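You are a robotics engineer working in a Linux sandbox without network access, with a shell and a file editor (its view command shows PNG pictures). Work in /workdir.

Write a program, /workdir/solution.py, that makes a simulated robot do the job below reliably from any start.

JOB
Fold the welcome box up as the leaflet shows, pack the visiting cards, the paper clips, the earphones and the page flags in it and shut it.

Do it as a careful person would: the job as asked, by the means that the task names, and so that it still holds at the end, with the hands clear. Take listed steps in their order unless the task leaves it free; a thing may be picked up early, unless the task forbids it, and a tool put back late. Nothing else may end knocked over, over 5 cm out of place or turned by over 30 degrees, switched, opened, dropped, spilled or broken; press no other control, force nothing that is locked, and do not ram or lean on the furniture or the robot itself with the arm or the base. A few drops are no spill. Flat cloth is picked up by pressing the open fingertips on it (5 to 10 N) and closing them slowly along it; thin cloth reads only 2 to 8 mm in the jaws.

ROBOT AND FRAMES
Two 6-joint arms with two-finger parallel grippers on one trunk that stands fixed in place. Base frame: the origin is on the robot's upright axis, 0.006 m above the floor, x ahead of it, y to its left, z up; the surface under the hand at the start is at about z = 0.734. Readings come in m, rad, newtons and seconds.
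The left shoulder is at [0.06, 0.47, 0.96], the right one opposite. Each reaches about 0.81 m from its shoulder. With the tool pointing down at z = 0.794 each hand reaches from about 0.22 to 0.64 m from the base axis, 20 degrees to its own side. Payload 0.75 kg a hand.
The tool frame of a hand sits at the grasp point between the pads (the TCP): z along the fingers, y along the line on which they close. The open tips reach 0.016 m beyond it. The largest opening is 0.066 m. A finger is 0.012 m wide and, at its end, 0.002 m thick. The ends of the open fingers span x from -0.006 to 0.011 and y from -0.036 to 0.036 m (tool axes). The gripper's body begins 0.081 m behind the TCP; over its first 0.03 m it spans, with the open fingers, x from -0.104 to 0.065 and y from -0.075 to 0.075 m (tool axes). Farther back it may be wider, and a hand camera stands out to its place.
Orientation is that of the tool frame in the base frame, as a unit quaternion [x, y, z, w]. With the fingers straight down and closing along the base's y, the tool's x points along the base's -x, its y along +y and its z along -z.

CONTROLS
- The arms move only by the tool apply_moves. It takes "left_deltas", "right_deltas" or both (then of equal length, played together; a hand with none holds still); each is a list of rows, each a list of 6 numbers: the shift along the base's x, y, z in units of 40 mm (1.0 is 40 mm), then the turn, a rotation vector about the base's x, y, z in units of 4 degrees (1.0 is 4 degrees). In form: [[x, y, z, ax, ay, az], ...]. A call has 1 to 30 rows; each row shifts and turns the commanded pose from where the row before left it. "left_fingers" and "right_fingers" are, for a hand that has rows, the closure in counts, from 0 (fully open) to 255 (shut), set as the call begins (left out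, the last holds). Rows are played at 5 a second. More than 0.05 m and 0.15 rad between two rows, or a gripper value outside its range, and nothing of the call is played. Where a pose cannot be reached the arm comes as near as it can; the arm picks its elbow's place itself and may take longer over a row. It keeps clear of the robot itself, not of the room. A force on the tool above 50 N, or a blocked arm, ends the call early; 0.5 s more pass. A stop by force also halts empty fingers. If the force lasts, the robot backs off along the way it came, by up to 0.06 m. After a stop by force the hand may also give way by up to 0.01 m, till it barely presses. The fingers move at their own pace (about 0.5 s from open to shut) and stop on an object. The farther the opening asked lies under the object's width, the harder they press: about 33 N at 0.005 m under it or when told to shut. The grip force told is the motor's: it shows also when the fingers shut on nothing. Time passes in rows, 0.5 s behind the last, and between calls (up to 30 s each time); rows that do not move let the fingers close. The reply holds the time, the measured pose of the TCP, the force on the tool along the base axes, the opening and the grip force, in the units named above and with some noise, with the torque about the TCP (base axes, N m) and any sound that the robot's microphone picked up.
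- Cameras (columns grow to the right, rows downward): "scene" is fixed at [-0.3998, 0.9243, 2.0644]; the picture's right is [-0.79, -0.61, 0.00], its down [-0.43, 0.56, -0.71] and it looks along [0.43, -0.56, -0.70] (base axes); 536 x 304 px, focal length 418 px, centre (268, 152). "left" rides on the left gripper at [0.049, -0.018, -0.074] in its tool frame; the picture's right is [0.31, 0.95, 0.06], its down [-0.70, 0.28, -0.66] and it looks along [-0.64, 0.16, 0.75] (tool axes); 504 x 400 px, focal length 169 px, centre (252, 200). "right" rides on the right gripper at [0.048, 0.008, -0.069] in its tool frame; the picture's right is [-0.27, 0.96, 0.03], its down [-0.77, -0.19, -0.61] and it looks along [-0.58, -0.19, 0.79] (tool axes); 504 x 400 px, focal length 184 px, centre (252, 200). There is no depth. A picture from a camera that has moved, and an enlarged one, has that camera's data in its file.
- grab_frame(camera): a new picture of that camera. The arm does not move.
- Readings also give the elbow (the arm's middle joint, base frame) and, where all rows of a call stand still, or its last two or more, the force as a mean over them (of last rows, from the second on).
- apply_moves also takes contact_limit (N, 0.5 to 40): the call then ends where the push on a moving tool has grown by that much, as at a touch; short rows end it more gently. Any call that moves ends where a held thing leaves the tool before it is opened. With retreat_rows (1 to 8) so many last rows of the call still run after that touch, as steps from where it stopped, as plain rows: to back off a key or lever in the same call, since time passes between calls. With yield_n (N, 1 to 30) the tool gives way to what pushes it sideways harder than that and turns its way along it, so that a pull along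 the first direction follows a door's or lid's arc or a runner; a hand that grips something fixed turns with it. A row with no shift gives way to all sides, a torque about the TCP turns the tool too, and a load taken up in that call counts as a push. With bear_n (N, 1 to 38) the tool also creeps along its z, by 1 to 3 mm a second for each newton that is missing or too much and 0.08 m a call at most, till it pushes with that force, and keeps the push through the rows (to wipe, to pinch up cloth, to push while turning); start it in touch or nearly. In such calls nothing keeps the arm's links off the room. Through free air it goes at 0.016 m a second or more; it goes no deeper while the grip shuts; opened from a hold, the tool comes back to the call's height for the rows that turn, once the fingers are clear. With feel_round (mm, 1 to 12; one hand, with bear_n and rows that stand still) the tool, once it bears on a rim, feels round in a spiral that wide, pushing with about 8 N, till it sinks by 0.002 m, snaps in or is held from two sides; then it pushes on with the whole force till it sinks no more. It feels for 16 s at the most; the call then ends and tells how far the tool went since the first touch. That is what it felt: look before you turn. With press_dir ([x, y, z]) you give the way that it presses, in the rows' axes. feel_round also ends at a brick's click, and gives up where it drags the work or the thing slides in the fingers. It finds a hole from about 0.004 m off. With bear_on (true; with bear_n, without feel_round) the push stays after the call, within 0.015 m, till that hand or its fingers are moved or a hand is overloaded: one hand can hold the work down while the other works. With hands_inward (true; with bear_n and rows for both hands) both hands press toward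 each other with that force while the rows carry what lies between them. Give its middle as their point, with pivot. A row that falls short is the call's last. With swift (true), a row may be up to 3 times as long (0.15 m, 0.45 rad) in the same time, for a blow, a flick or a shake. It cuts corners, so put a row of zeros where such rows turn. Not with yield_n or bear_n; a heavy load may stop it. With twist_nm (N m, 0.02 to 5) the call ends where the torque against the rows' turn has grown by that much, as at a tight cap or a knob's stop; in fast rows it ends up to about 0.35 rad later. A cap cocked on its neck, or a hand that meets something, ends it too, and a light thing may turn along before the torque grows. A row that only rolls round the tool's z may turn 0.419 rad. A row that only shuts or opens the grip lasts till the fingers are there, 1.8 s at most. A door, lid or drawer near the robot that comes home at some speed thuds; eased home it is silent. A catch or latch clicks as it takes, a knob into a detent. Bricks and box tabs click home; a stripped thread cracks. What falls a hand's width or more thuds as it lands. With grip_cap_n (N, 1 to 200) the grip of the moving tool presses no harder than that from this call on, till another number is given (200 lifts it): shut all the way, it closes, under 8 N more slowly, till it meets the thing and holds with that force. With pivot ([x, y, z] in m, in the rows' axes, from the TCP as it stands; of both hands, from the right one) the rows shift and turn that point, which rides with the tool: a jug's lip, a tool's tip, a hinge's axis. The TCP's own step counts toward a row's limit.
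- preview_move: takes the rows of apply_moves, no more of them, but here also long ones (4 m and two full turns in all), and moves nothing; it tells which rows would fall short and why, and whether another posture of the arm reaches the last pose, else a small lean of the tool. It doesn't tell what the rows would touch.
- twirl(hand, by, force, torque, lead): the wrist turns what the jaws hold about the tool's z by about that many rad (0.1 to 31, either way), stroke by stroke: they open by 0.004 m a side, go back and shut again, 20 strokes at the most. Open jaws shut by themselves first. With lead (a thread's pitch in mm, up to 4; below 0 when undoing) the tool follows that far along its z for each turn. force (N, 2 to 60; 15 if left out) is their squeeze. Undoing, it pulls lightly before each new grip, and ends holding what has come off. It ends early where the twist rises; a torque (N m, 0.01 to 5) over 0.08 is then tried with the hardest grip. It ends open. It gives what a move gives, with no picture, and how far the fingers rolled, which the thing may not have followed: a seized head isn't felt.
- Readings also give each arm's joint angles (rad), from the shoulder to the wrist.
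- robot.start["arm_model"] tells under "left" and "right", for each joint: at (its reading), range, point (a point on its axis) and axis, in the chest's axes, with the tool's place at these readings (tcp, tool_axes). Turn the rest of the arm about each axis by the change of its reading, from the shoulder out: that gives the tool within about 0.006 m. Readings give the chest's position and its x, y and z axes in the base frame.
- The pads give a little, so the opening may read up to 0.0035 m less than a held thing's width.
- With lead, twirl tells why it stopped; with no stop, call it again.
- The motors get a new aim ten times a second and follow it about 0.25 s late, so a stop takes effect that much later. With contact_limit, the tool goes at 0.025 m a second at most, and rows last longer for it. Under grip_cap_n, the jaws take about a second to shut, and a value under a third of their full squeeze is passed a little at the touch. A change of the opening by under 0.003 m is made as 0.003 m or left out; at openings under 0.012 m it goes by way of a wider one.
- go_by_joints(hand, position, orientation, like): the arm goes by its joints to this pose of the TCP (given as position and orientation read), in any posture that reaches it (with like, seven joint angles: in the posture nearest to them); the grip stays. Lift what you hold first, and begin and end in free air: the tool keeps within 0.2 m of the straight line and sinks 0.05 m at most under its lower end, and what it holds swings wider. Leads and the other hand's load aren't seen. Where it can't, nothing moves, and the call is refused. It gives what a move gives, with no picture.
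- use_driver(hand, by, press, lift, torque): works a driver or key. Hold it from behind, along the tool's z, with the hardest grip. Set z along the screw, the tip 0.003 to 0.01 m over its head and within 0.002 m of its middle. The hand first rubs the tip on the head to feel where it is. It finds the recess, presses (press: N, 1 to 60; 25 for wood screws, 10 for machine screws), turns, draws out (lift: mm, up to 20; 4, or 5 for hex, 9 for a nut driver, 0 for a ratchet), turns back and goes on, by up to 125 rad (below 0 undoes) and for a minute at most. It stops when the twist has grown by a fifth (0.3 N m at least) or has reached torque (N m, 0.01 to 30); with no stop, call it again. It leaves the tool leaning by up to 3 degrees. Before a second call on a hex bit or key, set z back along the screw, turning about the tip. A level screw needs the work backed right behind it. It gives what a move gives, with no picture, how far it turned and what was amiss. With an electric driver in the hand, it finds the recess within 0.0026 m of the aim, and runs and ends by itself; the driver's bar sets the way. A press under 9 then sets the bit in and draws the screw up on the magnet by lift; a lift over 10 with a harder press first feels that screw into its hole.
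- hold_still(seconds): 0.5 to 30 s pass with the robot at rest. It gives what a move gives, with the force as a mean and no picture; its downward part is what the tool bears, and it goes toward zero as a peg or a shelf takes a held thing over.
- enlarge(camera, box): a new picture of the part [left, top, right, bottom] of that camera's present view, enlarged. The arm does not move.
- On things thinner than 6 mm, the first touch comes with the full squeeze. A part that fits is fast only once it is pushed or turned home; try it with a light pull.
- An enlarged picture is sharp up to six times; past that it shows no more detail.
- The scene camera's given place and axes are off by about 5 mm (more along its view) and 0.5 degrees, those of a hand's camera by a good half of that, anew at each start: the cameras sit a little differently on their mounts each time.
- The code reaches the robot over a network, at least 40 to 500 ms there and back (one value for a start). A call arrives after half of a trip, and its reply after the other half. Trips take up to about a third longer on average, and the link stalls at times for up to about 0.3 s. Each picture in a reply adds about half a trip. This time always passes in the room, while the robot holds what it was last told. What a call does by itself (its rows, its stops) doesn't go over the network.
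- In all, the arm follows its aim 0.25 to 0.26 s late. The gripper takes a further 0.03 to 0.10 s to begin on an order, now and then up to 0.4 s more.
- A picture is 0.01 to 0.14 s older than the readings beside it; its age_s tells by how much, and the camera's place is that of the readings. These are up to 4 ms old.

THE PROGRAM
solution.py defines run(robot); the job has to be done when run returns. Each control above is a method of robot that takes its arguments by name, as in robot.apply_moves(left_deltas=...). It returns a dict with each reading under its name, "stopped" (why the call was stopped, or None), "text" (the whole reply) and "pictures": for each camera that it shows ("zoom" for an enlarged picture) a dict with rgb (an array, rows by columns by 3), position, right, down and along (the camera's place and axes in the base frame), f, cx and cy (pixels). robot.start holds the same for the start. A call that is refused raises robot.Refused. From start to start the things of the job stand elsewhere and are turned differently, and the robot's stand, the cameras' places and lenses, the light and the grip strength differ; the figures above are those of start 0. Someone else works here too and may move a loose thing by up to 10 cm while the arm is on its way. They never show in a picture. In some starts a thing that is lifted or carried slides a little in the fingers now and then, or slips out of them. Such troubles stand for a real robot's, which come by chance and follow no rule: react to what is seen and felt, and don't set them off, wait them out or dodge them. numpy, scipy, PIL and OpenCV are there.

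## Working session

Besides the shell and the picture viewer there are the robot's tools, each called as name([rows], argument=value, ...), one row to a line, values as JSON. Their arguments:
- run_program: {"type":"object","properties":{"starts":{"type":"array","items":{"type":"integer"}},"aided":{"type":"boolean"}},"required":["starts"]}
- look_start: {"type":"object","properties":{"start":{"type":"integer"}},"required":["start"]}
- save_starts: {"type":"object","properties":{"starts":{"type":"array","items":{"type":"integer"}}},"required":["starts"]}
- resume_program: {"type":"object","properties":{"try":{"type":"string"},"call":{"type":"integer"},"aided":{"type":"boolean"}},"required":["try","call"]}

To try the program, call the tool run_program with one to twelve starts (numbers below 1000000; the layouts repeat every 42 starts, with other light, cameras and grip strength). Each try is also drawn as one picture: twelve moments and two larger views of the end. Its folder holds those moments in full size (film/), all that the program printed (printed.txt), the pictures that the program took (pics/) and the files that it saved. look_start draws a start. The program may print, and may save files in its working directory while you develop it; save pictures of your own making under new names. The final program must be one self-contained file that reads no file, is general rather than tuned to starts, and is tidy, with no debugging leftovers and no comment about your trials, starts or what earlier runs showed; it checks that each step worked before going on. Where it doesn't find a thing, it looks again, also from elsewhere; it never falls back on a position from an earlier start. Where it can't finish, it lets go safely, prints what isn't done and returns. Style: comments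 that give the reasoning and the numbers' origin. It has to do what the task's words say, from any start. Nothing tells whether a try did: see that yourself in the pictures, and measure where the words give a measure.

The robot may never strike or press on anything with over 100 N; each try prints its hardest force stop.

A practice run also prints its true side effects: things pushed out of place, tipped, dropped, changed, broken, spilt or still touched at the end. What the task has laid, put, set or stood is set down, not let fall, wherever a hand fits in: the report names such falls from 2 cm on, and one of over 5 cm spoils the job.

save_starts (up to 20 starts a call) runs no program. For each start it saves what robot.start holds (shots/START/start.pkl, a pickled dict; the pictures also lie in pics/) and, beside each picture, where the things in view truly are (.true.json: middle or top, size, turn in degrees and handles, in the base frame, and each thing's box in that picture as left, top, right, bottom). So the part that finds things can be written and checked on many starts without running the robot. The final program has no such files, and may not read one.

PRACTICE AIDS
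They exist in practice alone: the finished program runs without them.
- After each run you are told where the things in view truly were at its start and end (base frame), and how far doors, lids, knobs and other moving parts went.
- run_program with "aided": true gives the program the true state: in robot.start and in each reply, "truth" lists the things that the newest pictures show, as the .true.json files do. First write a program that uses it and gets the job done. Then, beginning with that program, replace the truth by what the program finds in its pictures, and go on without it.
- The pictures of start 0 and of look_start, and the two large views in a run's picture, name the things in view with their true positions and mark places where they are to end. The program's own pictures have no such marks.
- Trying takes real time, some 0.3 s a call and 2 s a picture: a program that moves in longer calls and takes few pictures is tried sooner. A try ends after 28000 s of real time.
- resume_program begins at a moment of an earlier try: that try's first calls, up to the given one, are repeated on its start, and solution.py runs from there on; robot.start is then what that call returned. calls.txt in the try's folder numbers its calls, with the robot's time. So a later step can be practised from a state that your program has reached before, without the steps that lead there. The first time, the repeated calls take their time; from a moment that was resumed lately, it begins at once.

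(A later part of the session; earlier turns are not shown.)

```bash
cd /workdir && cat src/b_vision.py src/c_eyes.py
```

```text
# ======================================================================== the blank
# The box's frame: origin on the table under the middle of the base, +y toward the lid, +x away from the robot.

CARD = 3.0      # thickness
# A panel of the flat blank hangs on `parent` by a crease that lies `crease` mm out along `out`.
# The outlines are measured from pictures of the blank, rectified to the table.
Panel = namedtuple('Panel', 'parent out crease outline')


def both_halves(*half):
    return [*half, *[(-x, y) for x, y in half[::-1]]]


def blank():
    panels = {
        'base': Panel(None, EY, 0.0, both_halves((86.5, -81.6), (86.5, 81.5))),
        'front wall': Panel('base', -EY, 81.6, both_halves((88.5, -130.9), (88.5, -81.6))),
        'wall top': Panel('front wall', -EY, 130.9, both_halves((84.0, -137.4), (84.0, -130.9))),
        'inner wall': Panel('wall top', -EY, 137.4, both_halves((81.0, -184.3), (84.0, -137.4))),
        'back wall': Panel('base', EY, 81.5, both_halves((86.7, 81.5), (86.7, 130.6))),
        'lid': Panel('back wall', EY, 130.6, both_halves((82.8, 130.6), (82.8, 283.5))),
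        'flap': Panel('lid', EY, 283.5, both_halves((77.0, 283.5), (65.2, 325.5)))}
    paired = {
        'side': Panel('base', EX, 86.5, [(86.5, -79), (135.8, -79), (135.8, 79), (86.5, 79)]),
        'front ear': Panel('side', -EY, 78.0, [(90.2, -78), (90.2, -138), (123.5, -138), (133.8, -118), (133.8, -78)]),
        'back ear': Panel('side', EY, 78.0, [(90.2, 78), (90.2, 134.7), (123.5, 134.7), (133.8, 114.7), (133.8, 78)]),
        'tab': Panel('inner wall', -EY, 184.3, [(30, -184.3), (32, -187.3), (62.5, -187.3), (65.5, -184.3)]),
        'wing': Panel('lid', EX, 82.0, [(82, 137.5), (90, 139), (98, 144.7), (107.3, 154.6), (115.2, 166.5),
                                        (123.3, 183), (123.3, 262), (82, 278.4)])}
    for name, (parent, out, crease, outline) in paired.items():
        for side in (1, -1):      # far and near
            panels[name, side] = Panel((parent, side) if parent in paired else parent, out * [side, 1, 1], crease,
                                       [(side * x, y) for x, y in outline])
    return {name: panel._replace(outline=np.pad(panel.outline, ((0, 0), (0, 1)))) for name, panel in panels.items()}


def rim_of(outline, step=5.0):
    """Points along a convex outline, and the way out of it at each."""
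    points, normals = [], []
    for a, b in zip(outline, np.roll(outline, -1, axis=0)):
        count, normal = int(norm(b - a) / step), unit(np.cross(b - a, EZ))
        points += [a + (b - a) * (i + 0.5) / count for i in range(count)]
        normals += [normal * np.sign(normal @ (a - outline.mean(0)))] * count
    return np.array(points), np.array(normals)


def face_of(outline, step=15.0):
    """A grid of points inside an outline."""
    grid = [(x, y, 0.0) for x in np.arange(-135 + step / 2, 135, step) for y in np.arange(-178, 325, step)]
    return np.reshape([p for p in grid if cv2.pointPolygonTest(np.float32(outline[:, :2]), p[:2], False) > 0], (-1, 3))


BLANK = blank()
RIMS = {name: rim_of(panel.outline) for name, panel in BLANK.items()}
FACES = {name: face_of(panel.outline) for name, panel in BLANK.items()}


def folded(angles, points):
    """Where each panel's points get to when the creases are bent by `angles`; z counts from the card's middle."""
    poses = {None: (np.eye(3), CARD / 2 * EZ)}
    for name, panel in BLANK.items():
        axes, origin = poses[panel.parent]
        if angles.get(name):
            bend, pivot = turn(np.cross(panel.out, EZ), angles[name]), panel.crease * panel.out
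            axes, origin = axes @ bend, origin + axes @ (pivot - bend @ pivot)
        poses[name] = axes, origin
    return np.concatenate([own @ poses[name][0].T + poses[name][1] for name, own in points.items()], axis=-2)


# ======================================================================== seeing

def white_of(picture):
    """A camera's colour cast: the table and the walls are nearly grey, and they are the palest things in view."""
    colours = picture['rgb'].reshape(-1, 3) + 3.0
    white = np.median(colours[colours.min(1) >= np.percentile(colours.min(1), 75)], axis=0)
    return white / white[1]


class View:
    """A picture, freed of its colour cast, and the true place of its camera."""

    def __init__(self, picture, white, arm=None):
        self.colour = cv2.GaussianBlur(np.float32((picture['rgb'] + 3.0) / white), (0, 0), 0.7)
        self.colour /= np.percentile(self.colour[..., 0], 85)       # the table, or the card, comes to about 1
        self.focal, self.centre = picture['f'], np.array([picture['cx'], picture['cy']]) - 0.5
        (self.place, self.axes), self.arm = camera_pose(picture), arm
        if arm:
            axes = self.axes @ arm.mount[1].T
            self.q = joint_angles(arm.side, self.place - axes @ arm.mount[0], axes)
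            self.correct()

    def correct(self):
        (tcp, axes), mount, seat = self.arm.true_pose(self.q), self.arm.mount, self.arm.seat
        self.place, self.axes = tcp + axes @ (mount[0] + seat[:3]), axes @ spin(seat[3:]) @ mount[1]

    def depth(self, points):
        return (points - self.place) @ self.axes[:, 2]

    def pixels(self, points):
        seen = (points - self.place) @ self.axes
        return self.centre + self.focal * seen[..., :2] / np.maximum(seen[..., 2:], 1.0)

    def card(self):
        """+1 where the picture shows brown card, -1 where it shows something else, 0 where it is dark (an arm)."""
        red, green, blue = np.log(cv2.GaussianBlur(self.colour, (0, 0), 1.0)).transpose(2, 0, 1)
        # Against the table, the card has 9 to 21 % more red than green and 16 to 46 % more green than blue.
        brown = (red - blue > 0.17) & (red - green > 0.03) & (red - green < 0.4)
        return np.float32(np.where(brown, 1.0 * (red > -1.0), -1.0 * (red > -0.75)))

    def table(self):
        """1 where the picture shows bare table: grey, light and even."""
        colour = np.log(cv2.GaussianBlur(self.colour, (0, 0), 1.5))
        steps = cv2.morphologyEx(colour[..., 1], cv2.MORPH_GRADIENT, np.ones((5, 5)))
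        return np.float32((np.ptp(colour, axis=2) < 0.15) & (colour[..., 1] > -0.75) & (steps < 0.08))


def sample(image, pixels):
    """The image at a 2-D array of pixels; 0 outside it."""
    return cv2.remap(image, np.float32(np.clip(pixels, -9, 9999)), None, cv2.INTER_LINEAR)


def search(score, middle, span, count=4000):
    """The best place within middle +- span, by ever finer random trials round the best so far."""
    rng, span = np.random.default_rng(0), np.array(span, float)
    trials = middle + span * rng.uniform(-1, 1, (count, len(span)))
    jitter = span / count ** (1 / np.count_nonzero(span))
    for kept in (40, 20, 10):
        best = trials[np.argsort(-score(trials))[:kept]]
        trials = np.vstack([best, best.repeat(1000 // kept, axis=0) + jitter * rng.normal(size=(1000, len(span)))])
        trials, jitter = np.clip(trials, middle - span, middle + span), jitter / 2
    scores = score(trials)
    return trials[scores.argmax()], scores.max()


def placed(points, poses):
    """Points (or one set for each pose) laid at each of some level poses (x, y, yaw)."""
    x, y, yaw = poses.T[:3, :, None]
    u, v, z = np.moveaxis(points, -1, 0)
    return np.stack(np.broadcast_arrays(x + cos(yaw) * u - sin(yaw) * v, y + sin(yaw) * u + cos(yaw) * v, z), axis=-1)


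def locate_box(views, frame, angles, span, count=4000):
    """Roughly, the frame in which the box covers most card and least else, and the net share that is card."""
    points, masks = folded(angles, FACES), [view.card() for view in views]

    def score(poses):
        laid = frame.to_base(placed(points, poses))
        return sum(sample(mask, view.pixels(laid)).mean(1) for view, mask in zip(views, masks)) / len(views)

    pose, share = search(score, ZERO, span, count)
    return frame.moved(*pose), share


def card_edges(view, rim, reach):
    """Looks across the box's expected silhouette for the step from card to table.

    `rim` holds each rim point on the card's upper and lower face, a little along the edge and a little inward.
    Gives which points were found, on which face, where in the picture, and the picture's way across the edge.
    """
    upper, lower, ahead, inward = view.pixels(rim)
    along = (ahead - upper) / np.maximum(norm(ahead - upper, axis=1), 1e-9)[:, None]
    across = along[:, ::-1] * [1, -1]
    across *= np.sign(((upper - inward) * across).sum(1))[:, None]
    face = (((lower - upper) * across).sum(1) > 0).astype(int)
    expected, in_front = np.where(face[:, None], lower, upper), view.depth(rim[0]) > 30
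    covered, first = np.zeros(view.colour.shape[:2], np.float32), 0
    for points, _ in RIMS.values():
        own = np.flatnonzero(in_front[first:first + len(points)]) + first
        first += len(points)
        if len(own):
            cv2.fillConvexPoly(covered, cv2.convexHull(np.int32(np.round(np.vstack([upper[own], lower[own]])))), 1.0)
    free = np.flatnonzero(in_front & (sample(covered, (expected + 2.5 * across)[None])[0] < 0.5))
    # Profiles in half pixels, with 3 pixels more at each end to judge the colours on both sides.
    # A dark background is an arm more often than the floor, so it is trusted only once the fit is close.
    darkest, reach = 0.33 * (reach > 4), np.clip(reach * view.focal / view.depth(rim[0, free]), 2, 40)[:, None]
    offsets = np.arange(-43, 43.1, 0.5)
    profile = sum(sample(view.colour, (expected + k * along)[free, None] + offsets[:, None] * across[free, None]) for k in (-1, 0, 1)) / 3
    brown, light = np.log((profile[..., 0] + 0.01) / (profile[..., 2] + 0.01)), ndimage.minimum_filter1d(profile[..., 0], 13)
    slope = ndimage.gaussian_filter1d(profile[..., 2] - profile[..., 0], 1.5, order=1)
    inside, outside = np.roll(brown, 6, axis=1), np.roll(brown, -6, axis=1)
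    fitting = (inside - outside > 0.15) & (inside > 0.17) & (inside < 1.0) & (outside < 0.2) & (light > darkest) & (abs(offsets) <= reach)
    merit = slope * fitting * np.exp(-0.5 * (offsets / reach) ** 2)
    rows = np.flatnonzero(merit.max(1) > 0.004)
    peak, found = merit[rows].argmax(1), free[rows]
    before, top, after = (slope[rows, peak + k] for k in (-1, 0, 1))
    offset = offsets[peak] + 0.5 * np.clip((before - after) / (2 * (before - 2 * top + after) - 1e-9), -1, 1)
    return found, face[found], expected[found] + offset[:, None] * across[found], across[found]


# The rim points as card_edges() wants them.
RIM_MARKS = {name: np.array([points + CARD / 2 * EZ, points - CARD / 2 * EZ, points + CARD / 2 * EZ + np.cross(EZ, normals),
                             points + CARD / 2 * EZ - normals]) for name, (points, normals) in RIMS.items()}
Fit = namedtuple('Fit', 'shift swing angles covariance points share')


def fit_box(views, frame, angles, spread, loose=(), reaches=(12, 8, 5, 3, 2)):
    """Fits the box's silhouette to some pictures: its shift and turn (rad) in `frame`, and the `loose` creases.

    `spread` is how far each of these may be expected to be off.
    """
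    spread = np.array(spread, float)

    def bent(x):
        return {**angles, **{name: angles.get(name, 0) + more for name, more in zip(loose, x[6:])}}

    def rim(x):
        return frame.to_base(folded(bent(x), RIM_MARKS) @ spin(x[3:6]).T + x[:3])

    def misses(x):
        """How far each edge point that was found lies from the silhouette, in mm."""
        marks = rim(x)
        return np.concatenate([((view.pixels(marks[face, found]) - seen) * across).sum(1) * view.depth(marks[0, found]) / view.focal
                               for view, (found, face, seen, across) in zip(views, edges)])

    x = np.zeros(len(spread))
    for reach in reaches:
        edges = [card_edges(view, rim(x), reach) for view in views]
        slopes = np.transpose([(misses(x + step) - misses(x)) / step.sum() for step in np.diag(spread / 1000)])
        for _ in range(3):      # Gauss-Newton steps in which far-off points count for little
            miss = misses(x)
            weighted = slopes.T / ((reach / 4) ** 2 + miss ** 2)
            covariance = np.linalg.inv(weighted @ slopes + np.diag(spread ** -2))
            x = x - covariance @ (weighted @ miss + x / spread ** 2)
    near = abs(misses(x)) < 1.5
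    return Fit(x[:3], x[3:6], bent(x), covariance, near.sum(), near.sum() / max(len(near), 1))


# The four packs' sizes along and across the jaws, and their heights; each is up to 9 % larger or smaller.
PACKS = {'visiting cards': (92.0, 56.5, 20.0), 'page flags': (45.0, 55.0, 18.0),
         'earphones': (69.5, 49.5, 22.5), 'paper clips': (62.5, 42.0, 20.5)}
# A pack as it is seen: `frame` lies under its middle.
Pack = namedtuple('Pack', 'name frame size score')
SIDES = np.array([EX, EY, -EX, -EY])


def find_pack(view, name, frame, span, count=4000):
    """The likeliest place of a pack near `frame`: its colour ends at all four sides, and it has print on top.

    Blocks of the same colours lie about, but they are smaller and carry no print.
    """
    red, green, blue = np.log(view.colour).transpose(2, 0, 1)
    likeness = {'visiting cards': np.minimum(np.minimum(red, green), blue).clip(-0.6) / 0.2,
                'page flags': ((green - red) / 0.4).clip(0, 1),
                'earphones': ((0.62 - view.colour.max(2)) / 0.25).clip(0, 1),
                'paper clips': ((red - green - 0.2) / 0.5).clip(0, 1)}[name]
    white, size = name == 'visiting cards', np.array(PACKS[name])
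    line = int(np.clip(12 * view.focal / norm(frame.origin - view.place), 5, 25))       # a line of print is under 12 mm high
    marks = cv2.morphologyEx(green + blue, cv2.MORPH_BLACKHAT if white else cv2.MORPH_TOPHAT, np.ones((line, line)))
    marks = ((marks - 0.15) / 0.2 if white else (marks - 0.5) / 0.4).clip(0, 1)
    rim = np.array([side + part * np.cross(EZ, side) for side in SIDES for part in np.linspace(-0.8, 0.8, 6)]) / 2
    top, out = np.array([(x, y, 1.0) for x in np.linspace(-0.25, 0.25, 6) for y in np.linspace(-0.25, 0.25, 6)]), SIDES.repeat(6, axis=0)

    def score(poses, margins):
        def at(image, points):
            return sample(image, view.pixels(frame.to_base(placed(points, poses))))

        sizes = size * np.pad(poses[:, None, 3:], ((0, 0), (0, 0), (0, 1)), constant_values=1)
        foot = placed(rim * sizes, poses)
        # Where the camera sees a side face, the colour ends at the foot; white sides are as grey as the table.
        facing = ((frame.from_base(view.place) - foot) * (placed(rim * sizes + out, poses) - foot)).sum(2, keepdims=True) > 0
        edge = rim * sizes + size[2] * EZ * (white | ~facing)
        steps = np.mean([(at(likeness, edge - margin * out) - at(likeness - 9, edge + margin * out) - 9).clip(0, 1) for margin in margins], axis=0)
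        sides = steps.reshape(-1, 4, 6).mean(2)
        return (sides.mean(1) + sides.min(1)) / 2 * (0.4 + 6 * at(marks, top * sizes).mean(1)).clip(0, 1)

    rough, _ = search(lambda poses: score(poses, [6]), [0, 0, 0, 1, 1], (*span, 0, 0), count)
    best, merit = search(lambda poses: score(poses, [1, 2, 4]), rough, (7, 7, 12, 0.11, 0.11), 2000)
    return Pack(name, frame.moved(*best[:3]), size * [*best[3:], 1], merit)


# ======================================================================== looking about

# Where the box is folded: from here both hands reach every panel with the leans that they need.
WORK_X = 396.0
# Poses for calibration, (heading, lean_x, lean_y) and place, for the arm on the +y side of the work place.
# They span the postures of the job, because what is left of the error grows with the distance from them.
SIGHTS = [((180, 0, 14), (0, 150, 160)), ((180, 0, 45), (0, 80, 110)), ((135, -15, 15), (0, 0, 170)),
          ((90, 10, 36), (70, 55, 110)), ((90, -10, 10), (-70, 55, 110)), ((90, 0, 55), (0, 60, 120)),
          ((180, 10, 0), (-20, 110, 150)), ((270, 10, 24), (60, 130, 110)), ((270, -10, 12), (-70, 130, 110)),
          ((270, 0, 40), (0, 0, 100))]
# How large the errors of the readings run, in the order of Arm.zero, give, shift and seat (the task
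# gives some mm and 2 to 6 degrees in all; the forearm and the wrist have most of it).
ERRORS = np.array([12, 6, 8, 40, 20, 40] + [0, 0.5, 0.5, 5, 5, 0] + [3000] * 3 + [3000] * 3 + [4] * 3) / 1000


class Eyes:
    def __init__(self, rig):
        self.rig, self.angles = rig, {}
        pictures = rig.robot.start['pictures']
        self.white = {name: white_of(picture) for name, picture in pictures.items()}

    def view(self, arm=None):
        name = arm.name if arm else 'scene'
        return View(self.rig.robot.grab_frame(camera=name)['pictures'][name], self.white[name], arm)

    def visit(self, arm, lean, point):
        """Goes to a pose that is given for the arm on the +y side of the work place."""
        arm.swing(tool(*lean), point, frame=Frame([WORK_X, 0, self.rig.frame.origin[2]], 0, arm.side), opening=WIDE)

    def park(self, arm):
        self.visit(arm, (180, 0, 0), (-20, 400, 220))

    def find_blank(self):
        views = [self.view(arm) for arm in (None, *self.rig.arms)]
        frame, _ = locate_box(views, Frame([WORK_X, 0, 740]), {}, (150, 250, 180), 12000)
        # The blank is symmetric, so one with its lid toward -y is the mirror image of one with it toward +y.
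        hand = 1 if cos(frame.yaw) > 0 else -1
        self.rig.frame = Frame(frame.origin, (frame.yaw + 90) % 180 - 90, hand)

    def calibrate(self):
        """Finds the errors of both arms' readings, with the flat blank as the target."""
        views = []
        for arm in self.rig.arms:
            self.park(arm)
        for arm in self.rig.arms:
            for lean, point in SIGHTS:
                self.visit(arm, lean, point)
                views.append(self.view(arm))
            self.park(arm)
        print(self.fit_errors(views).max())

    def fit_errors(self, views):
        rig, rough, sightings = self.rig, self.rig.frame, []
        for view in views:
            frame, _ = locate_box([view], rough, {}, (50, 50, 10), 1000)
            fit = fit_box([view], frame, {}, (20, 20, 20, 0.1, 0.1, 0.1), reaches=(25, 16, 12, 8, 5, 3, 2))
            if fit.points > 60 and fit.share > 0.6:
                # The arm itself stands within about 0.6 mm and 2 mrad of its model.
                lever = np.eye(6)
                lever[:3, 3:] = np.cross(np.eye(3), fit.shift - frame.from_base(view.place)).T
                scatter = fit.covariance + lever @ np.diag([0.6] * 3 + [0.002] * 3) ** 2 @ lever.T
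                sightings.append((view, (frame.to_base(fit.shift) - view.place) @ view.axes,
                                  view.axes.T @ frame.axes @ spin(fit.swing), np.linalg.cholesky(np.linalg.inv(scatter)).T))

        def misses(x):
            for arm, errors in zip(rig.arms, x[4:].reshape(2, -1) * ERRORS):
                arm.zero, arm.give, arm.shift, arm.seat = np.split(errors, [6, 12, 15])
                arm.aim_here()
            rig.frame = frame = Frame(rough.origin + x[:3], rough.yaw + x[3], rough.hand)
            found = []
            for view, origin, axes, weights in sightings:
                view.correct()
                found.append(weights @ np.append(frame.from_base(view.place + view.axes @ origin), spin_of(frame.axes.T @ view.axes @ axes)))
            return np.concatenate([*found, x[4:]])

        x = optimize.least_squares(misses, np.ones(4 + 2 * len(ERRORS)), max_nfev=5).x
        best = optimize.least_squares(misses, x, loss='cauchy', f_scale=2.0, max_nfev=12)
        return np.sqrt((misses(best.x)[:6 * len(sightings)].reshape(-1, 6) ** 2).mean(1))

    def track(self, arms, loose=(), spread=15.0):
        """Finds where the box has got to, and how far the `loose` creases are bent, with these hands' cameras."""
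        views, found = [self.view(arm) for arm in arms], []
        for span in (None, (25, 25, 8), (130, 130, 45)):
            frame = locate_box(views, self.rig.frame, self.angles, span)[0] if span else self.rig.frame
            fit = fit_box(views, frame, self.angles, [8, 8, 0.5, 0.002, 0.002, 0.05] + [spread] * len(loose), loose)
            found.append((fit, frame.moved(*fit.shift[:2], np.degrees(fit.swing[2]))))
        fit, frame = max(found, key=lambda pair: pair[0].points)
        if fit.points < 50 or fit.share < 0.7:
            return None
        self.rig.frame, self.angles = frame, fit.angles
        return fit
```

```bash
cd /workdir && cat src/e_pack.py dev/harness.py dev/e1.py dev/e_shut.py dev/env.py dev/dry.py; cat dev/t2.py
```

```text
# ======================================================================== packing

# The hand as boxes in tool axes, from the pictures: the fingers' middle, their rail and the two cameras.
BULK = np.array([[(-20, -20, -35), (23, 20, -25)], [(-18, -75, -98), (20, 75, -72)],
                 [(38, -30, -105), (72, 30, -65)], [(-112, -23, -135), (-36, 23, -95)]])
# The hand may lean about the line on which its jaws close: the pack stays level.
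GRIPS = [tool(heading, lean) for heading in (0, 180) for lean in range(-24, 25, 6)]
PADS, PAD_HEIGHT = (2.0, 0.0, 10.0), 12 * EZ      # the fingertips end 6 mm over the table


def discomfort(arm, frame, axes, obstacles):
    """How badly a grip at `frame` suits an arm; from about 1 on, a joint is at its end or the hand touches something."""
    axes = frame.axes @ axes
    tcp = frame.to_base(PAD_HEIGHT) - axes @ PADS
    # The robot's platform ends at x = 185, 80 mm over the table. The leaflet slopes back from x = 570 or
    # farther, and no pack lies more than 50 mm behind its foot.
    x, y, z = frame.origin
    room = [(185, 80), *[(max(570, x - 50) + 0.73 * up, up) for up in (90, 120, 150)]]
    points = (np.vstack([obstacles, [(ahead, y + aside, z + up) for ahead, up in room for aside in range(-120, 121, 20)]]) - tcp) @ axes
    gap = np.maximum(BULK[:, None, 0] - points, points - BULK[:, None, 1]).max(2).min()
    return strain(arm.side, tcp + 40 * EZ, axes) + (max(20 - gap, 0) / 25) ** 3 + axes[2, 0] ** 2


class Packer:
    def __init__(self, rig, eyes):
        self.rig, self.eyes, self.views, self.guesses = rig, eyes, [], {}

    def survey(self, names, across=350):
        """Looks over the table on both sides, and lists for each pack where it may be, the likeliest place first."""
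        self.views = []
        for arm in self.rig.arms:
            for ahead in (140, 40, -60):
                self.eyes.visit(arm, (180, -8 * (ahead > 0), 0.1 * (350 - across)), (ahead, across, 250))
                self.views.append(self.eyes.view(arm))
            self.eyes.park(arm)
        for name in names:
            seen = [find_pack(view, name, Frame([view.place[0] + 110, across * view.arm.side, self.rig.frame.origin[2]]), (170, 260, 90), 15000)
                    for view in self.views]
            self.guesses[name] = sorted([pack for pack in seen if pack.score > 0.3], key=lambda pack: -pack.score)

    def plan(self, pack, goals):
        """The arm, the grip and the goal (either way round) that suit best, after their discomfort."""
        box = self.rig.frame.to_base(folded(self.eyes.angles, RIM_MARKS)[0, ::3])
        options = []
        for arm in self.rig.arms:
            for axes in GRIPS:
                taking = discomfort(arm, pack.frame, axes, box)
                options += [(taking + discomfort(arm, goal, axes, box), arm, axes, goal)
                            for either in goals if taking < 4 for goal in (either, either.moved(0, 0, 180))]
        return min(options, key=lambda option: option[0], default=(99.0, None, None, None))

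    def take(self, name, goals):
        """Picks a pack up; gives the arm, its grip and the goal that it has chosen."""
        sweeps = [350, 120, 420]
        for _ in range(12):
            if not self.guesses[name]:
                if not sweeps:
                    break
                self.survey([name], sweeps.pop(0))
                continue
            guess = self.guesses[name].pop(0)
            cost, arm, axes, goal = self.plan(guess, goals)
            if cost > 4:
                continue
            for other in self.rig.arms:
                if other is not arm and abs(other.tcp[1]) < 300:
                    self.eyes.park(other)
            # The pack may have been moved meanwhile, so the last look is taken from just above it.
            arm.swing(axes, PAD_HEIGHT - 150 * axes[:, 2], PADS, guess.frame, WIDE)
            arm.swing(axes, PAD_HEIGHT - 85 * axes[:, 2], PADS, guess.frame)
            view = self.eyes.view(arm)
            pack = find_pack(view, name, guess.frame, (20, 20, 20), 1000)
            if pack.score < 0.45:
                pack = find_pack(view, name, guess.frame, (130, 130, 90), 12000)
            elif self.grasp(arm, pack, axes):
                self.guesses[name] = [pack]
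                return arm, axes, goal
            if pack.score > 0.35:
                self.guesses[name].insert(0, pack)
            arm.nudge(65 * EZ)
        raise Trouble('the %s could not be picked up' % name)

    def grasp(self, arm, pack, axes):
        arm.go(axes, PAD_HEIGHT + 28 * EZ, tip=PADS, frame=pack.frame, opening=pack.size[1] + 16)
        arm.settle(1.2)
        arm.nudge(-28 * EZ, step=5)
        if arm.lag()[2] > -6:       # else a finger stands on the pack
            arm.nudge(*[ZERO] * 6, opening=0, grip_cap_n=12)
            if abs(arm.opening - pack.size[1]) < 6:
                return True
        arm.nudge(ZERO, ZERO, ZERO, 80 * EZ, opening=WIDE, grip_cap_n=200)
        return False

    def move(self, name, goals, way_in=None):
        """Carries a pack to one of some goals and sets it down. A pack that slips out is fetched again."""
        for _ in range(5):
            arm, axes, goal = self.take(name, goals)
            pack = self.guesses[name][0]
            first, *rest = way_in(arm, goal) if way_in else [goal.origin + 42 * EZ]
            arm.nudge(42 * EZ, step=10)
            if arm.opening > pack.size[1] - 8:
                arm.nudge((first[2] - pack.frame.origin[2] - 42) * EZ)
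                arm.swing(axes, PAD_HEIGHT + goal.from_base(first), PADS, goal)
            if arm.opening > pack.size[1] - 8:
                for point in rest:
                    arm.go(axes, PAD_HEIGHT + goal.from_base(point), tip=PADS, frame=goal, step=15)
                arm.settle(1.2)
                arm.go(axes, PAD_HEIGHT - 2 * EZ, tip=PADS, frame=goal, step=5)
            arrived = arm.opening > pack.size[1] - 8
            arm.nudge(ZERO, ZERO, ZERO, opening=max(arm.opening, pack.size[1]) + 5, grip_cap_n=200)
            arm.nudge(25 * EZ, step=5)
            arm.nudge(max(first[2] - arm.tcp[2], 80) * EZ)
            if arrived:
                self.guesses[name] = [pack._replace(frame=goal)]
                return arm
        raise Trouble('the %s kept slipping out of the fingers' % name)

    def clear(self, zones):
        """Sets aside every pack that lies in one of these convex zones of the table."""
        def gap(frame, size):
            corners = frame.to_base([(x, y, 0) * size / 2 for x in (-1, 0, 1) for y in (-1, 0, 1)])
            return -max(cv2.pointPolygonTest(zone, corner[:2], True) for zone in zones for corner in corners)

        for _ in range(8):
            self.survey(PACKS)
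            in_the_way = [found[0] for found in self.guesses.values() if found and gap(found[0].frame, found[0].size) < 25]
            if not in_the_way:
                return
            pack = in_the_way[0]
            side, masks = np.sign(pack.frame.origin[1]), [view.table() for view in self.views]
            # Bare table under the pack and under the open fingers beside it.
            patch = np.array([(x, y, 0) for x in np.linspace(-0.5, 0.5, 15) for y in np.linspace(-0.5, 0.5, 15)]) * (pack.size + [30, 40, 0])
            spots = []
            for spot in (Frame([x, side * y, pack.frame.origin[2]], yaw) for x in range(340, 621, 20) for y in range(290, 431, 20) for yaw in (0, 90)):
                bare = np.max([sample(mask, view.pixels(spot.to_base(patch))[None]) for view, mask in zip(self.views, masks)], axis=0).mean()
                spots.append((20 * (1 - bare) + max(40 - gap(spot, pack.size), 0) / 8 + norm(spot.origin - pack.frame.origin) / 1000, spot))
            spots.sort(key=lambda spot: spot[0])
            self.eyes.park(self.move(pack.name, [spot for cost, spot in spots[:8] if cost < spots[0][0] + 0.3]))

# ---- dev harness
import pickle, sys
np.set_printoptions(precision=1, suppress=True, linewidth=200)
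CAL = {16: dict(left=[-5.9, 4.0, -7.5, 23.8, -9.2, 23.7, -0.0, -6.0, -5.2, -2.9, -2.5, 0.1, -2.8, 2.0, -1.2, -0.1, 0.0, -2.8, -5.9], right=[-13.4, 1.5, -7.8, 46.3, -12.1, -42.3, 4.7, -0.4, -3.6, -0.8, -3.7, -0.1, -3.4, -4.0, -3.7, 0.0, -0.0, -4.9, -2.4], box=([0.3665, -0.0171, 0.7478], -2.35)),
 12: dict(left=[13.5, 0.9, -0.4, -47.7, 16.0, -32.5, 1.2, -2.1, 1.1, -3.9, -4.3, 0.6, 2.4, -2.4, -2.8, 0.1, -0.2, -3.3, -6.0], right=[5.3, 1.7, 1.4, -21.4, 4.4, 67.2, 1.1, 3.0, -2.5, -2.4, -2.5, 0.3, 1.4, 1.1, 0.2, 0.0, -0.3, -4.5, -4.0], box=([0.4034, -0.0115, 0.7418], -13.2))}
SHORT = {'left side': 'LS', 'right side': 'RS', 'left front ear': 'LF', 'right front ear': 'RF', 'left back ear': 'LB', 'right back ear': 'RB', 'front wall': 'FW', 'wall top': 'WT', 'inner wall': 'IW', 'back wall': 'BW', 'lid': 'LID', 'left lid wing': 'LW', 'right lid wing': 'RW', 'lid flap': 'FL'}
def _box(x0, x1, y0, y1, z0, z1, st=8):
    g = np.stack(np.meshgrid(*[np.linspace(a, b, int(abs(b - a) / st) + 2) for a, b in ((x0, x1), (y0, y1), (z0, z1))], indexing='ij'), -1)
    m = np.ones(g.shape[:3], bool); m[1:-1, 1:-1, 1:-1] = False
    return g[m]
_BODY = np.vstack([_box(-18, 20, -75, 75, -98, -72), _box(38, 72, -30, 30, -105, -65), _box(-112, -36, -23, 23, -135, -95), _box(-36, 22, -35, 35, -200, -100)])
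def _cloud(arm, o):
    P = Posture(arm.side, joint_angles(arm.side, arm.tcp, arm.axes)); T, R, pt = P.tcp, P.axes, P.joint_points; f = []
    for s in range(0, 89, 4):
        for y in (o + .1 * s, o + min(.47 * s, 17 + .3 * (s - 36), 25.5)):
            for x in np.linspace(max(-2 - .36 * s, -26), min(8 + .3 * s, 28), 4): f += [(x, y, 16 - s), (x, -y, 16 - s)]
    a = (pt[3] + (pt[2] - pt[3]) * np.linspace(0, 1, 20)[:, None])[:, None] + np.vstack([np.eye(3), -np.eye(3)]) * 30
    return T + np.array(f) @ R.T, np.vstack([T + _BODY @ R.T, a.reshape(-1, 3)])
import io
class _P(pickle.Pickler):
    def persistent_id(p, o): return 'spy' if type(o) is Spy else o.__name__ if isinstance(o, type) and globals().get(o.__name__) is o else None
def freeze(o):
    b = io.BytesIO(); _P(b).dump(o); return b.getvalue()
class Spy:
    """wraps the robot: counts calls, logs, saves state"""
    def __init__(s, robot):
        s.robot = robot; s.start = robot.start; s.Refused = robot.Refused; s.n = 0; s.job = None; s.states = {}; s.th = {}; s.old = []; s.oldbox = ''
        s.dry = type(robot).__name__ == 'Dry'; s.f = open('/dev/null' if s.dry else 'log.txt', 'w'); s.note(robot.start); s.r = robot.start; s.op = {}; s.pics = []
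    def note(s, r):
        t = r.get('truth') or []
        if isinstance(t, dict): t = t['things']
        s.fresh = {x['name']: x for x in t}; s.th.update(s.fresh)
    def ang(s): return {b: s.th['welcome box ' + a]['now'] for a, b in SHORT.items() if 'welcome box ' + a in s.th}
    def frame(s):
        f = s.job.rig.frame; yaw = f.yaw
        if s.dry or 'welcome box' not in s.th: return f
        c = np.array(s.th['welcome box']['centre']) * 1000
        for n, sg, off in (('back wall', 0, (0, 81.5)), ('front wall', 180, (0, -81.6)), ('left side', 90, (-86.5, 0)), ('right side', -90, (86.5, 0))):
            if 'welcome box ' + n in s.fresh:
                t = s.fresh['welcome box ' + n]; a = t['axis']; yaw = np.degrees(np.arctan2(a[1], a[0])) - sg
                if 'welcome box' not in s.fresh: c = np.array(t['pivot']) * 1000 - turn(EZ, yaw) @ [*off, 0]
                yaw = (yaw + 90) % 180 - 90; break
        return Frame([c[0], c[1], f.origin[2]], yaw, f.hand)
    def changes(s):
        now = ['%s%.0f' % kv for kv in s.ang().items() if abs(kv[1]) > .5]; o = ' '.join(a for a in now if a not in s.old); s.old = now
        if 'welcome box' in s.th:
            f = s.frame(); g = s.job.rig.frame; v = ' box%.0f,%.0f,%.0f' % (*g.from_base(f.origin)[:2], (f.yaw - g.yaw) * g.hand) + (' tilt%d' % s.th['welcome box']['tilt'] if s.th['welcome box']['tilt'] else '')
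            v = v.replace('-0', '0')
            if v != s.oldbox: o += v
            s.oldbox = v
        return o
    def __getattr__(s, name):
        def call(**k):
            r = getattr(s.robot, name)(**k); s.n += 1; s.note(r); s.k = k
            if name in ('grab_frame', 'enlarge'):
                s.f.write('%d %s %s %s\n' % (s.n, s.caller(), name, k['camera'])); s.pics.append(dict(n=s.n, caller=s.caller(), ang=s.ang(), th=dict(s.th), reply={**{a: b for a, b in r.items() if a not in ('truth', 'text')}, 'pictures': {c: {a: b for a, b in p.items() if a != 'rgb'} for c, p in r['pictures'].items()}}, job=None if s.dry else freeze(s.job)))
            else: s.r = r
            return r
        return call
    def caller(s):
        f = sys._getframe(2); o = []
        while f and len(o) < 2:
            if type(f.f_locals.get('self')).__name__ not in ('Arm', 'Rig') and f.f_code.co_name not in ('_take', 'call', 'sweep', '<lambda>', 'g'): o.append(f.f_code.co_name)
            elif f.f_code.co_name in ('settle', 'touch', 'press', 'insist', 'give_way'): o.append(f.f_code.co_name)
            if f.f_code.co_name == 'run': break
            f = f.f_back
        return '.'.join(o[::-1])
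    def close(s):
        s.states[s.n] = freeze(s.job); s.f.close()
        if not s.dry: pickle.dump((s.states, s.pics), open('state.pkl', 'wb'))
_take0, _set0, _follow0 = Rig.take, Arm.set_aim, Rig.follow
def _take(self, reply):
    s = self.robot
    if s.dry:
        for a in self.arms:
            P = Posture(a.side, a.q_aim); reply.update({a.name + '_position': P.tcp / 1000, a.name + '_orientation': Rotation.from_matrix(P.axes).as_quat(), a.name + '_joint angles': np.insert(a.q_aim, 2, 0), a.name + '_opening': s.op.get(a.name, 66) / 1000})
    n = len(self.sounds); _take0(self, reply)
    if 'camera' in s.k: return
    arms = [a for a in self.arms if a.name + '_deltas' in s.k]; arms = [a for a in arms if a is not self.holder] or arms; o = ''
    for a in arms: o += ' %s %.0f,%.0f,%.1f e%.0f,%.0f,%.0f' % (a.name[0].upper(), *a.where(), *(a.where() - a.aim().point)) + (' f%.0f,%.0f,%.0f' % tuple(a.aim().force) if a.force.any() else '') + ' F%.0f,%.0f,%.0f' % tuple(-np.array(reply[a.name + '_wrist_force']) @ self.frame.axes) + (' w%.1f' % a.opening if a.name + '_fingers' in s.k else '')
    s.f.write('%d %s%s %s %s%s\n' % (s.n, s.caller(), o.replace('-0,', '0,'), s.changes(), ' '.join(self.sounds[n:]), ' STOP ' + reply['stopped'][:70] if reply['stopped'] else '')); s.f.flush()
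def _set(self, point, axes, force):
    _set0(self, point, axes, force); s = self.rig.robot; q = self.q_aim
    if (q[2] < .35 or q[2] > 3.05 or q[4] < .25 or q[4] > 2.15 or abs(q[3]) > 3 or abs(q[5]) > 3 or q[1] > 1.18) and s.__dict__.get('w1') != s.n: s.w1 = s.n; print('UNREACH', s.n, s.caller(), self.name, self.aim().point.round(), q.round(2).tolist())
    if s.dry:
        from scipy.spatial import cKDTree
        C = [_cloud(a, s.op.get(a.name, 66) / 2) for a in self.rig.arms]
        if len(C) < 2: return
        d = cKDTree(np.vstack(C[0])).query(np.vstack(C[1]))[0].min(); z = min(c[1][:, 2].min() for c in C) - self.rig.frame.origin[2]
        pf = min(np.maximum(c[1][:, 0] - 185, c[1][:, 2] - 830).min() for c in C)
        if min(d, z, pf) < 10 and s.__dict__.get('w2') != s.n: s.w2 = s.n; print('WARN', s.n, s.caller(), 'hands %d table %d platform %d' % (d, z, pf), [a.aim().point.round() for a in self.rig.arms])
def _follow(self, paths, step=30.0, openings=None, **k):
    for a, w in (openings or {}).items(): self.robot.op[a.name] = w
    _follow0(self, paths, step, openings, **k)
Rig.take, Arm.set_aim, Rig.follow = _take, _set, _follow
def _saving(f):
    def g(self, *a, **k):
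        f(self, *a, **k); s = self.robot
        if not s.dry: s.states[s.n] = freeze(s.job)
    return g
Rig.play, Rig.wait = _saving(Rig.play), _saving(Rig.wait)
def say(job, tag):
    s = job.rig.robot; print(s.n, tag, 't%.0f' % s.r['clock'], ' '.join('%s%.0f' % kv for kv in s.ang().items() if abs(kv[1]) > .5))
def shot(job, size=350, at=(0, 0, 30)):
    s = job.rig.robot
    if 'sc' not in s.__dict__: s.sc = s.grab_frame(camera='scene')['pictures']['scene']
    p = s.sc; d = job.rig.frame.to_base(at) / 1000 - p['position']; z = d @ p['along']; u, v = p['cx'] + p['f'] * (d @ p['right']) / z, p['cy'] + p['f'] * (d @ p['down']) / z; h = size / 2000 * p['f'] / z
    s.enlarge(camera='scene', box=[int(max(0, u - h * 1.76)), int(max(0, v - h)), int(min(536, u + h * 1.76)), int(min(304, v + h))])
def given(job, n):
    c = CAL[n]; job.rig.frame = Frame(np.array(c['box'][0]) * 1000, c['box'][1]); job.rig.frame = job.rig.robot.frame()
    for a in job.rig.arms:
        x = np.array(c[a.name]); a.zero = x[:6] / 1000; a.give = np.r_[0, x[15:], 0] / 1000; a.shift = x[12:15]; a.aim_here()
def run(robot):
    s = Spy(robot)
    if s.dry: Arm.touch = lambda self, direction=-EZ, reach=8: self.nudge(6 * unit(direction)) or True
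    if STATE:
        class U(pickle.Unpickler):
            def persistent_load(u, n): return s if n == 'spy' else globals()[n]
        job = U(io.BytesIO(STATE)).load(); job.rig.robot = s
        if not s.dry:
            for a in job.rig.arms: a.read(robot.start)
    else: job = Job(Rig(s))
    s.job = job; s.n = CALL
    try: experiment(job)
    finally: s.close()
def _track(job): job.rig.frame = job.rig.robot.frame()
Job.track = _track
_etrack = Eyes.track
def _et(self, *a, **k):
    f = _etrack(self, *a, **k); s = self.rig.robot
    if s.dry: return True
    g = s.frame(); h = self.rig.frame
    s.f.write('%d TRACK %s err %.0f,%.0f,%.1f\n' % (s.n, f and '%d %.2f' % (f.points, f.share), *(h.origin - g.origin)[:2], h.yaw - g.yaw)); return f
Eyes.track = _et
def experiment(job):
    job.drag()
def experiment(job):
    L, R = job.back, job.front; job.track()
    ax = tool(270, 0, -45); tip = (-4, 0, 16)
    job.shut(62); say(job, 'half'); job.track()
    job.rig.holder = None; L.press((0, -1, -3)); R.nudge(-15 * EY, force=ZERO, step=2); job.track(); say(job, 'R off'); shot(job, 250, (0, 0, 50))
    R.go(ax, (0, -105, 60), (0, -95, 90), tip=tip); R.go(ax, (0, -61, 90), tip=tip, step=4); say(job, 'pushed'); shot(job, 250, (0, 0, 50))
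    a = L.aim()
    job.rig.follow({R: [Aim((0, -65, 77), ax, tip, np.array([0, 2, -2])), Aim((0, -68, 64), ax, tip, np.array([0, 2, -2]))], L: [a._replace(axes=turn(EX, t) @ a.axes) for t in (5, 10)]}, 3, {L: 54}); say(job, 'down'); shot(job, 250, (0, 0, 50))
    R.go(ax, (0, -95, 64), (0, -85, 110), (0, -50, 110), tip=tip, step=8); say(job, 'R off'); shot(job, 250, (0, 0, 50))
    for z in (75, 65, 61, 58, 55): R.go(ax, (0, -53, z), tip=tip, step=3, force=(0, 0, -3))
    say(job, 'shut'); shot(job, 250, (0, 0, 50))
    L.nudge(ZERO, 20 * EY + 20 * EZ, 150 * EY + 100 * EZ, force=ZERO, step=8); job.let_go(R); say(job, 'free'); shot(job, 250, (0, 0, 50))
import sys,glob,pickle,json,time;sys.path.insert(0,'/workdir/dev')
exec(''.join(open(f).read() for f in sorted(glob.glob('/workdir/src/*.py'))))
from PIL import Image
from util import truth
np.set_printoptions(precision=1,suppress=True,linewidth=200)
def true_frame(th):
    loc={'lid':(0,207.2),'left lid wing':(-100.8,210.3),'right lid wing':(100.8,210.3),'lid flap':(0,303.6),'back wall':(0,106.1),'left back ear':(-111,105.7),'right back ear':(111,105.7),'left front ear':(-111,-107.5),'right front ear':(111,-107.5),'inner wall':(0,-161.8),'front wall':(0,-106.3),'wall top':(0,-134.2)}
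    A=np.array([v for k,v in loc.items() if 'welcome box '+k in th]);B=1000*np.array([th['welcome box '+k]['centre'][:2] for k in loc if 'welcome box '+k in th])
    a=A-A.mean(0);b=B-B.mean(0);ang=np.degrees(np.arctan2((a[:,0]*b[:,1]-a[:,1]*b[:,0]).sum(),(a*b).sum()));t=th['welcome box']
    return Frame(np.r_[B.mean(0)-turn(EZ,ang)[:2,:2]@A.mean(0),1000*(t['centre'][2]+sum(t['foot_top_z']))/3-1.5],ang)
def overlay(view,*sets,k=1):
    im=cv2.resize(np.uint8(np.clip(view.colour*170,0,255)),None,fx=k,fy=k)
    for P,c in zip(sets,[(0,0,255),(255,0,0),(0,255,0)]):
        for u,v in (view.pixels(P)[view.depth(P)>10]+.5)*k-.5:
            if abs(u)+abs(v)<5000: cv2.circle(im,(int(round(u)),int(round(v))),1,c,-1)
    return im
def sheet(ims,cols,scale=1,f='pics/m.png'):
    h=max(i.shape[0] for i in ims);w=max(i.shape[1] for i in ims);ims=[np.pad(i,((0,h-i.shape[0]),(0,w-i.shape[1]),(0,0))) for i in ims];ims+=[ims[0]*0]*(-len(ims)%cols)
    Image.fromarray(cv2.resize(np.vstack([np.hstack(ims[i:i+cols]) for i in range(0,len(ims),cols)]),None,fx=scale,fy=scale,interpolation=cv2.INTER_AREA)).save('/workdir/'+f)
import io
class _U(pickle.Unpickler):
    def persistent_load(u,n): return None if n=='spy' else globals()[n]
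def thaw(b): return _U(io.BytesIO(b)).load()
def records(run,who=''):
    d=glob.glob('/workdir/runs/%s'%run)[0];out=[]
    F=sorted(glob.glob(d+'/pics/*.png'),key=lambda f:int(f.split('/')[-1].split('_')[0]));A=pickle.load(open(d+'/state.pkl','rb'))[1];F=F[-len(A):]
    for i,r in enumerate(A):
        if who not in r['caller']: continue
        (cam,p),=r['reply']['pictures'].items();f=[F[i]]
        if not f: continue
        p['rgb']=np.array(Image.open(f[0]).convert('RGB'));r['cam']=cam;r['pic']=p;r['job']=j=thaw(r['job'])
        arm={a.name:a for a in j.rig.arms}.get(cam);r['view']=View(p,j.eyes.white.get(cam,j.eyes.white['scene']),arm);out.append(r)
    return out
import sys,pickle,importlib.util,numpy as np,io,contextlib
sys.path.insert(0,'dev')
n=int(sys.argv[1])
class Dry:
    Refused=KeyError
    def __init__(s):
        s.start=pickle.load(open(f'shots/{n}/start.pkl','rb'));s.r=dict(s.start);s.r['text']='heard: click, click';s.r['stopped']=None
    def apply_moves(s,**k): return s.r
    def hold_still(s,**k): return s.r
    def grab_frame(s,**k): return dict(pictures=s.r['pictures'])
    def enlarge(s,**k): return dict(pictures={'zoom':s.r['pictures']['scene']})
b=io.StringIO(); sys.path.insert(0,'.'); import solution
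try:
    with contextlib.redirect_stdout(b): solution.run(Dry())
finally: print('\n'.join(l for l in b.getvalue().split('\n') if 'UNREACH' in l or 'WARN' in l)[:1800] or 'dry ok')
exec(open('dev/env.py').read())
def calibrated(run,say=False):
    R=records(run);C=[r for r in R if 'calibrate' in r['caller']];job=C[0]['job'];A={a.name:a for a in job.rig.arms}
    mk=lambda r:View(r['pic'],job.eyes.white[r['cam']],A.get(r['cam']))
    t=time.time();res=job.eyes.fit_errors([mk(r) for r in C])
    for r in R: r['view']=mk(r)
    if say:
        T=true_frame(truth(int(run.split('start')[1])));f=job.rig.frame
        print(run,res,'%.0fs'%(time.time()-t),f.origin-T.origin,'%.1f'%((f.yaw-T.yaw+90)%180-90))
        for a in job.rig.arms: print(a.zero*1000,a.give[3:5]*1000,a.shift,a.seat*[1,1,1,1000,1000,1000])
    return job,R
if __name__=='__main__' and 't2' in sys.argv[0]:
    for run in sys.argv[1:]: calibrated(run,True)
```

```bash
cd /workdir && ls runs | tail -n 50 | tr '\n' ' '; ls runs/028_start16 runs/055_start14; cat dev/e2.py; cat dev/util.py; du -sh runs
```

```text
015_start16 016_start16 017_start16 018_start16 019_start16 020_start16 021_start16 022_start16 023_start16 024_start16 025_start16 026_start16 027_start16 028_start16 029_start16 030_start16 031_start12 031_start16 031_start3 032_start16 033_start16 034_start16 035_start16 036_start16 037_start16 038_start16 039_start16 040_start16 041_start16 042_start16 043_start16 044_start16 045_start16 046_start16 047_start16 048_start10 048_start15 048_start16 048_start2 049_start16 050_start10 050_start12 050_start15 050_start19 050_start2 051_start14 052_start14 053_start14 054_start14 055_start14 runs/028_start16:
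calls.txt
film
film.png
printed.txt
solution.py
state.pkl

runs/055_start14:
calls.txt
film
film.png
log.txt
pics
printed.txt
solution.py
state.pkl
def run(robot):
    g = Lab(robot, 16); g.park(); log = []
    def rec(tag):
        log.append((tag, {h: g.cmd[h] for h in HANDS}, {a: b for a, b in g.r.items() if a not in ('pictures', 'text', 'truth')}))
    rec('park')
    q0 = np.array([.3, .55, 1.0, 0.1, 1.1, 0.])
    def goq(q, **k): g.move(**{h: [fk(h, q)[:2]] for h in HANDS}, **k)
    goq(q0); rec('q0')
    for j in range(6):
        for d in (.08, .16, .15, .14, .13, .12, .08, 0, -.08, -.07, -.06, -.05, -.04, 0):
            goq(q0 + np.eye(6)[j] * d * (1 if j < 3 else 2), step=.015); rec((j, d))
    g.move(**{h: [g.cmd[h]] * 10 for h in HANDS}); rec('still')
    g.park(); rec('park')
    pickle.dump(log, open('log.pkl', 'wb'))
import json,numpy as np,cv2
from PIL import Image
def load(f):
    p=json.load(open(f[:-4]+'.json'))
    for k in ['position','right','down','along']: p[k]=np.array(p[k],float)
    p['rgb']=np.array(Image.open(f).convert('RGB'));return p
def proj(p,X):
    d=np.asarray(X)-p['position']; z=d@p['along']
    return np.stack([p['cx']+p['f']*(d@p['right'])/z,p['cy']+p['f']*(d@p['down'])/z],-1)
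def truth(s):
    th={}
    for c in ['scene','left','right']:
        for t in json.load(open(f'/workdir/shots/{s}/pics/000_{c}.true.json'))['things']: th[t['name']]=t
    return th
4.5G	runs
```

```bash
cd /workdir && cut -c1-200 runs/028_start16/printed.txt | tail -n 50; ls pics | head -50
```

```text
150 tilt5 8.8 21 -2,-76,11.3 F7,9,-3 LS92 RS92 LB103 RB99 FW90 WT68 IW112 box[2 2 1] y3 t0
151 tilt0 8.4 19 -4,-77,11.0 F-6,-7,3 LB102 RB98 WT73 IW107 box[1 1 1] y3 t0
152 tilt-4 8.8 21 -3,-78,11.0 F-6,-8,3 WT77 IW103
   !! ['heard: click, click']
153 tilt-8 9.2 33 -3,-78,11.7 F-8,-10,5 LB103 RB99 WT80 IW100 box[1 1 2] y3 t0
154 tilt-8 9.2 33 -2,-78,10.6 F0,1,18 RB98 box[1 1 1] y3 t0
155 ease 10.4 1 -7,-79,5.9 F6,9,0 LB101 RB97 WT81 IW98 box[1 0 2] y3 t0
156 open 23.6 0 -2,-74,17.8 F6,7,-3 RB96 box[1 0 1] y3 t0
157 open 40.4 0 2,-70,31.0 F0,-0,-4 
m.png
m2.png
```

```bash
cd /workdir && for r in 024 025 026 027 028 039; do echo "== $r"; awk '/^def (run|experiment)\(/{p=1} p' runs/${r}_start16/solution.py | tail -n 22 | cut -c1-330; done; grep -n "def close\|def latch" runs/028_start16/solution.py
```

```text
== 024
def run(robot):
    g = Lab(robot, 16); h = 'right'; R = turn(EX, 30) @ tool(180)
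    g.arc(h, (0, -81.6, 0), -EY, R, TIP, [(a, 90) for a in (70, 55, 40, 30)], verbose=False, step=.01)
    unhold(g, 'left', 40); pin_ears(g)
    g.arc(h, (0, -81.6, 0), -EY, R, TIP, [(a, 90, 0, 0, 1) for a in (45, 60, 75, 85)])
    roll(g, 86); g.park('right'); g.shot(.25)
== 025
def run(robot):
    g = Lab(robot, 16); h = 'right'; R = turn(EX, 30) @ tool(180)
    g.arc(h, (0, -81.6, 0), -EY, R, TIP, [(a, 90) for a in (70, 55, 40, 30)], verbose=False, step=.01)
    unhold(g, 'left', 40); pin_ears(g)
    g.arc(h, (0, -81.6, 0), -EY, R, TIP, [(a, 90, 0, 0, 1) for a in (45, 60, 75, 85)])
    roll(g, 86); g.park('right'); g.shot(.25)
== 026
def run(robot):
    g = Lab(robot, 16); h = 'right'; R = turn(EX, 4) @ tool(180); o = (3, 0, 16)
    p, Rl, F = g.aim['left']; g.aim['left'] = p, Rl, np.array([0, 0, -14.]); g.track()
    S = lambda t: g.say(t + ' %.1f %.0f' % (g.r['right_opening'] * 1000, g.r['right_finger_force']), h, o)
    g.go(h, R, (0, -73, 22), off=o, f=165, F=(0, 0, -15), step=.003); S('down')
    for i in range(6):
        z = g.at(h, o)[2]
        if z < 13: break
        g.go(h, R, (0, -73, z - 2), off=o, F=(0, 0, -16 - 2 * i), step=.003); S('down')
    z = g.at(h, o)[2]
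    g.go(h, R, *[(0, -75, z)] * 4, off=o, f=255, F=(0, 0, -4)); S('shut'); g.wait(3); S('shut')
    for l in (8, 14, 20):
        g.go(h, turn(EX, l) @ tool(180), (0, -76, z), off=o, F=(0, 0, -4), astep=.03); S('tilt')
    g.grab('left'); g.shot(.15, (0, -60, 20))
== 027
def run(robot):
    g = Lab(robot, 16); h = 'right'; R = lambda l: turn(EX, l) @ tool(180); o = (3, 0, 16)
    S = lambda t: g.say(t + ' %.1f %.0f' % (g.r['right_opening'] * 1000, g.r['right_finger_force']), h, o)
    for i in range(4):
        g.go(h, R(-2), (0, -74, 11), off=o, f=165, F=(0, 0, -4), astep=.03); S('ready')
        g.go(h, R(-2), *[(0, -76, 11)] * 3, off=o, f=255, F=(0, 0, -4)); S('shut')
        g.go(h, R(5), (0, -77, 11), off=o, F=(0, 0, -4), astep=.02); S('tilt'); g.wait(2); S('')
        g.go(h, R(0), (0, -78, 11), off=o, F=(0, 0, -4), astep=.02); S('back')
        if g.r['right_opening'] < .0095: break
    g.go(h, R(0), *[(0, -78, 11)] * 4, off=o, f=165); S('open')
    g.go(h, R(0), *[(0, -78, 11)] * 4, off=o, f=100); S('open')
    g.grab('left'); g.shot(.15, (0, -60, 20))
== 028
def run(robot):
    g = Lab(robot, 16); h = 'right'; R = lambda l: turn(EX, l) @ tool(180); o = (3, 0, 16)
    S = lambda t: g.say(t + ' %.1f %.0f' % (g.r['right_opening'] * 1000, g.r['right_finger_force']), h, o)
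    for l, F in ((5, 10), (0, 10), (-4, 10), (-8, 10), (-8, 25)):
        g.go(h, R(l), g.at(h, o), off=o, F=(0, 0, -F), astep=.02); S('tilt%d' % l)
    g.go(h, R(0), g.at(h, o), off=o, f=215, F=(0, 0, -10), astep=.02); S('ease')
    g.go(h, R(0), *[g.at(h, o)] * 4, off=o, f=165); S('open')
    g.go(h, R(0), *[g.at(h, o)] * 4, off=o, f=100); S('open')
== 039
def _track(job): job.rig.frame = job.rig.robot.frame()
Job.track = _track
def experiment(job):
    job.track(); L, R = job.back, job.front
    job.release_wall(); job.hold(R, -18, 28, 26, flipped=True)
    for sx in (1, -1):
        ax = tool(90, 0, 28 if sx > 0 else 20)
        P = lambda a, r=46, z=28: (sx * (88 - r * sin(a)), 78 + r * cos(a), z)
        L.go(ax, P(35, 46, 130), P(35), opening=0); L.settle()
        for a in (90, 110, 125, 135):
            L.go(ax, P(a - 8), P(a), step=6)
        job.rig.wait(10); say(job, 'over')
        L.go(ax, P(110), P(80), P(55), P(55, 46, 130), step=12); say(job, 'ear')
    L.go(tool(180, 0, 30), (0, 330, 170))
    job.let_go(R, 60); job.front.go(tool(180, 0, -20), (0, -78, 150)); job.track(); job.grip_wall()
    arm, axes, edge = L, tool(180, 0, 70), np.array([0.0, -83.0, 0.0])
    rocked = lambda tilt: Aim(edge + turn(EX, tilt) @ [0, 5, GRIP], turn(EX, tilt) @ tool(180, -8))
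    arm.go(axes, (0, 350, 150), (0, 345, 95), opening=0)
    R.follow([rocked(tilt) for tilt in (10, 20, 28)], 5)
    lid = Panel(edge + turn(EX, 27) @ [0, 213.6, 1.5], EY, 154)
    for angle in (0, 20, 40, 60, 75): sweep(arm, lid, axes, TIPS, [(angle, 120, 0, 0)], 12)
    shot(job, 350, (0, 50, 70))
```

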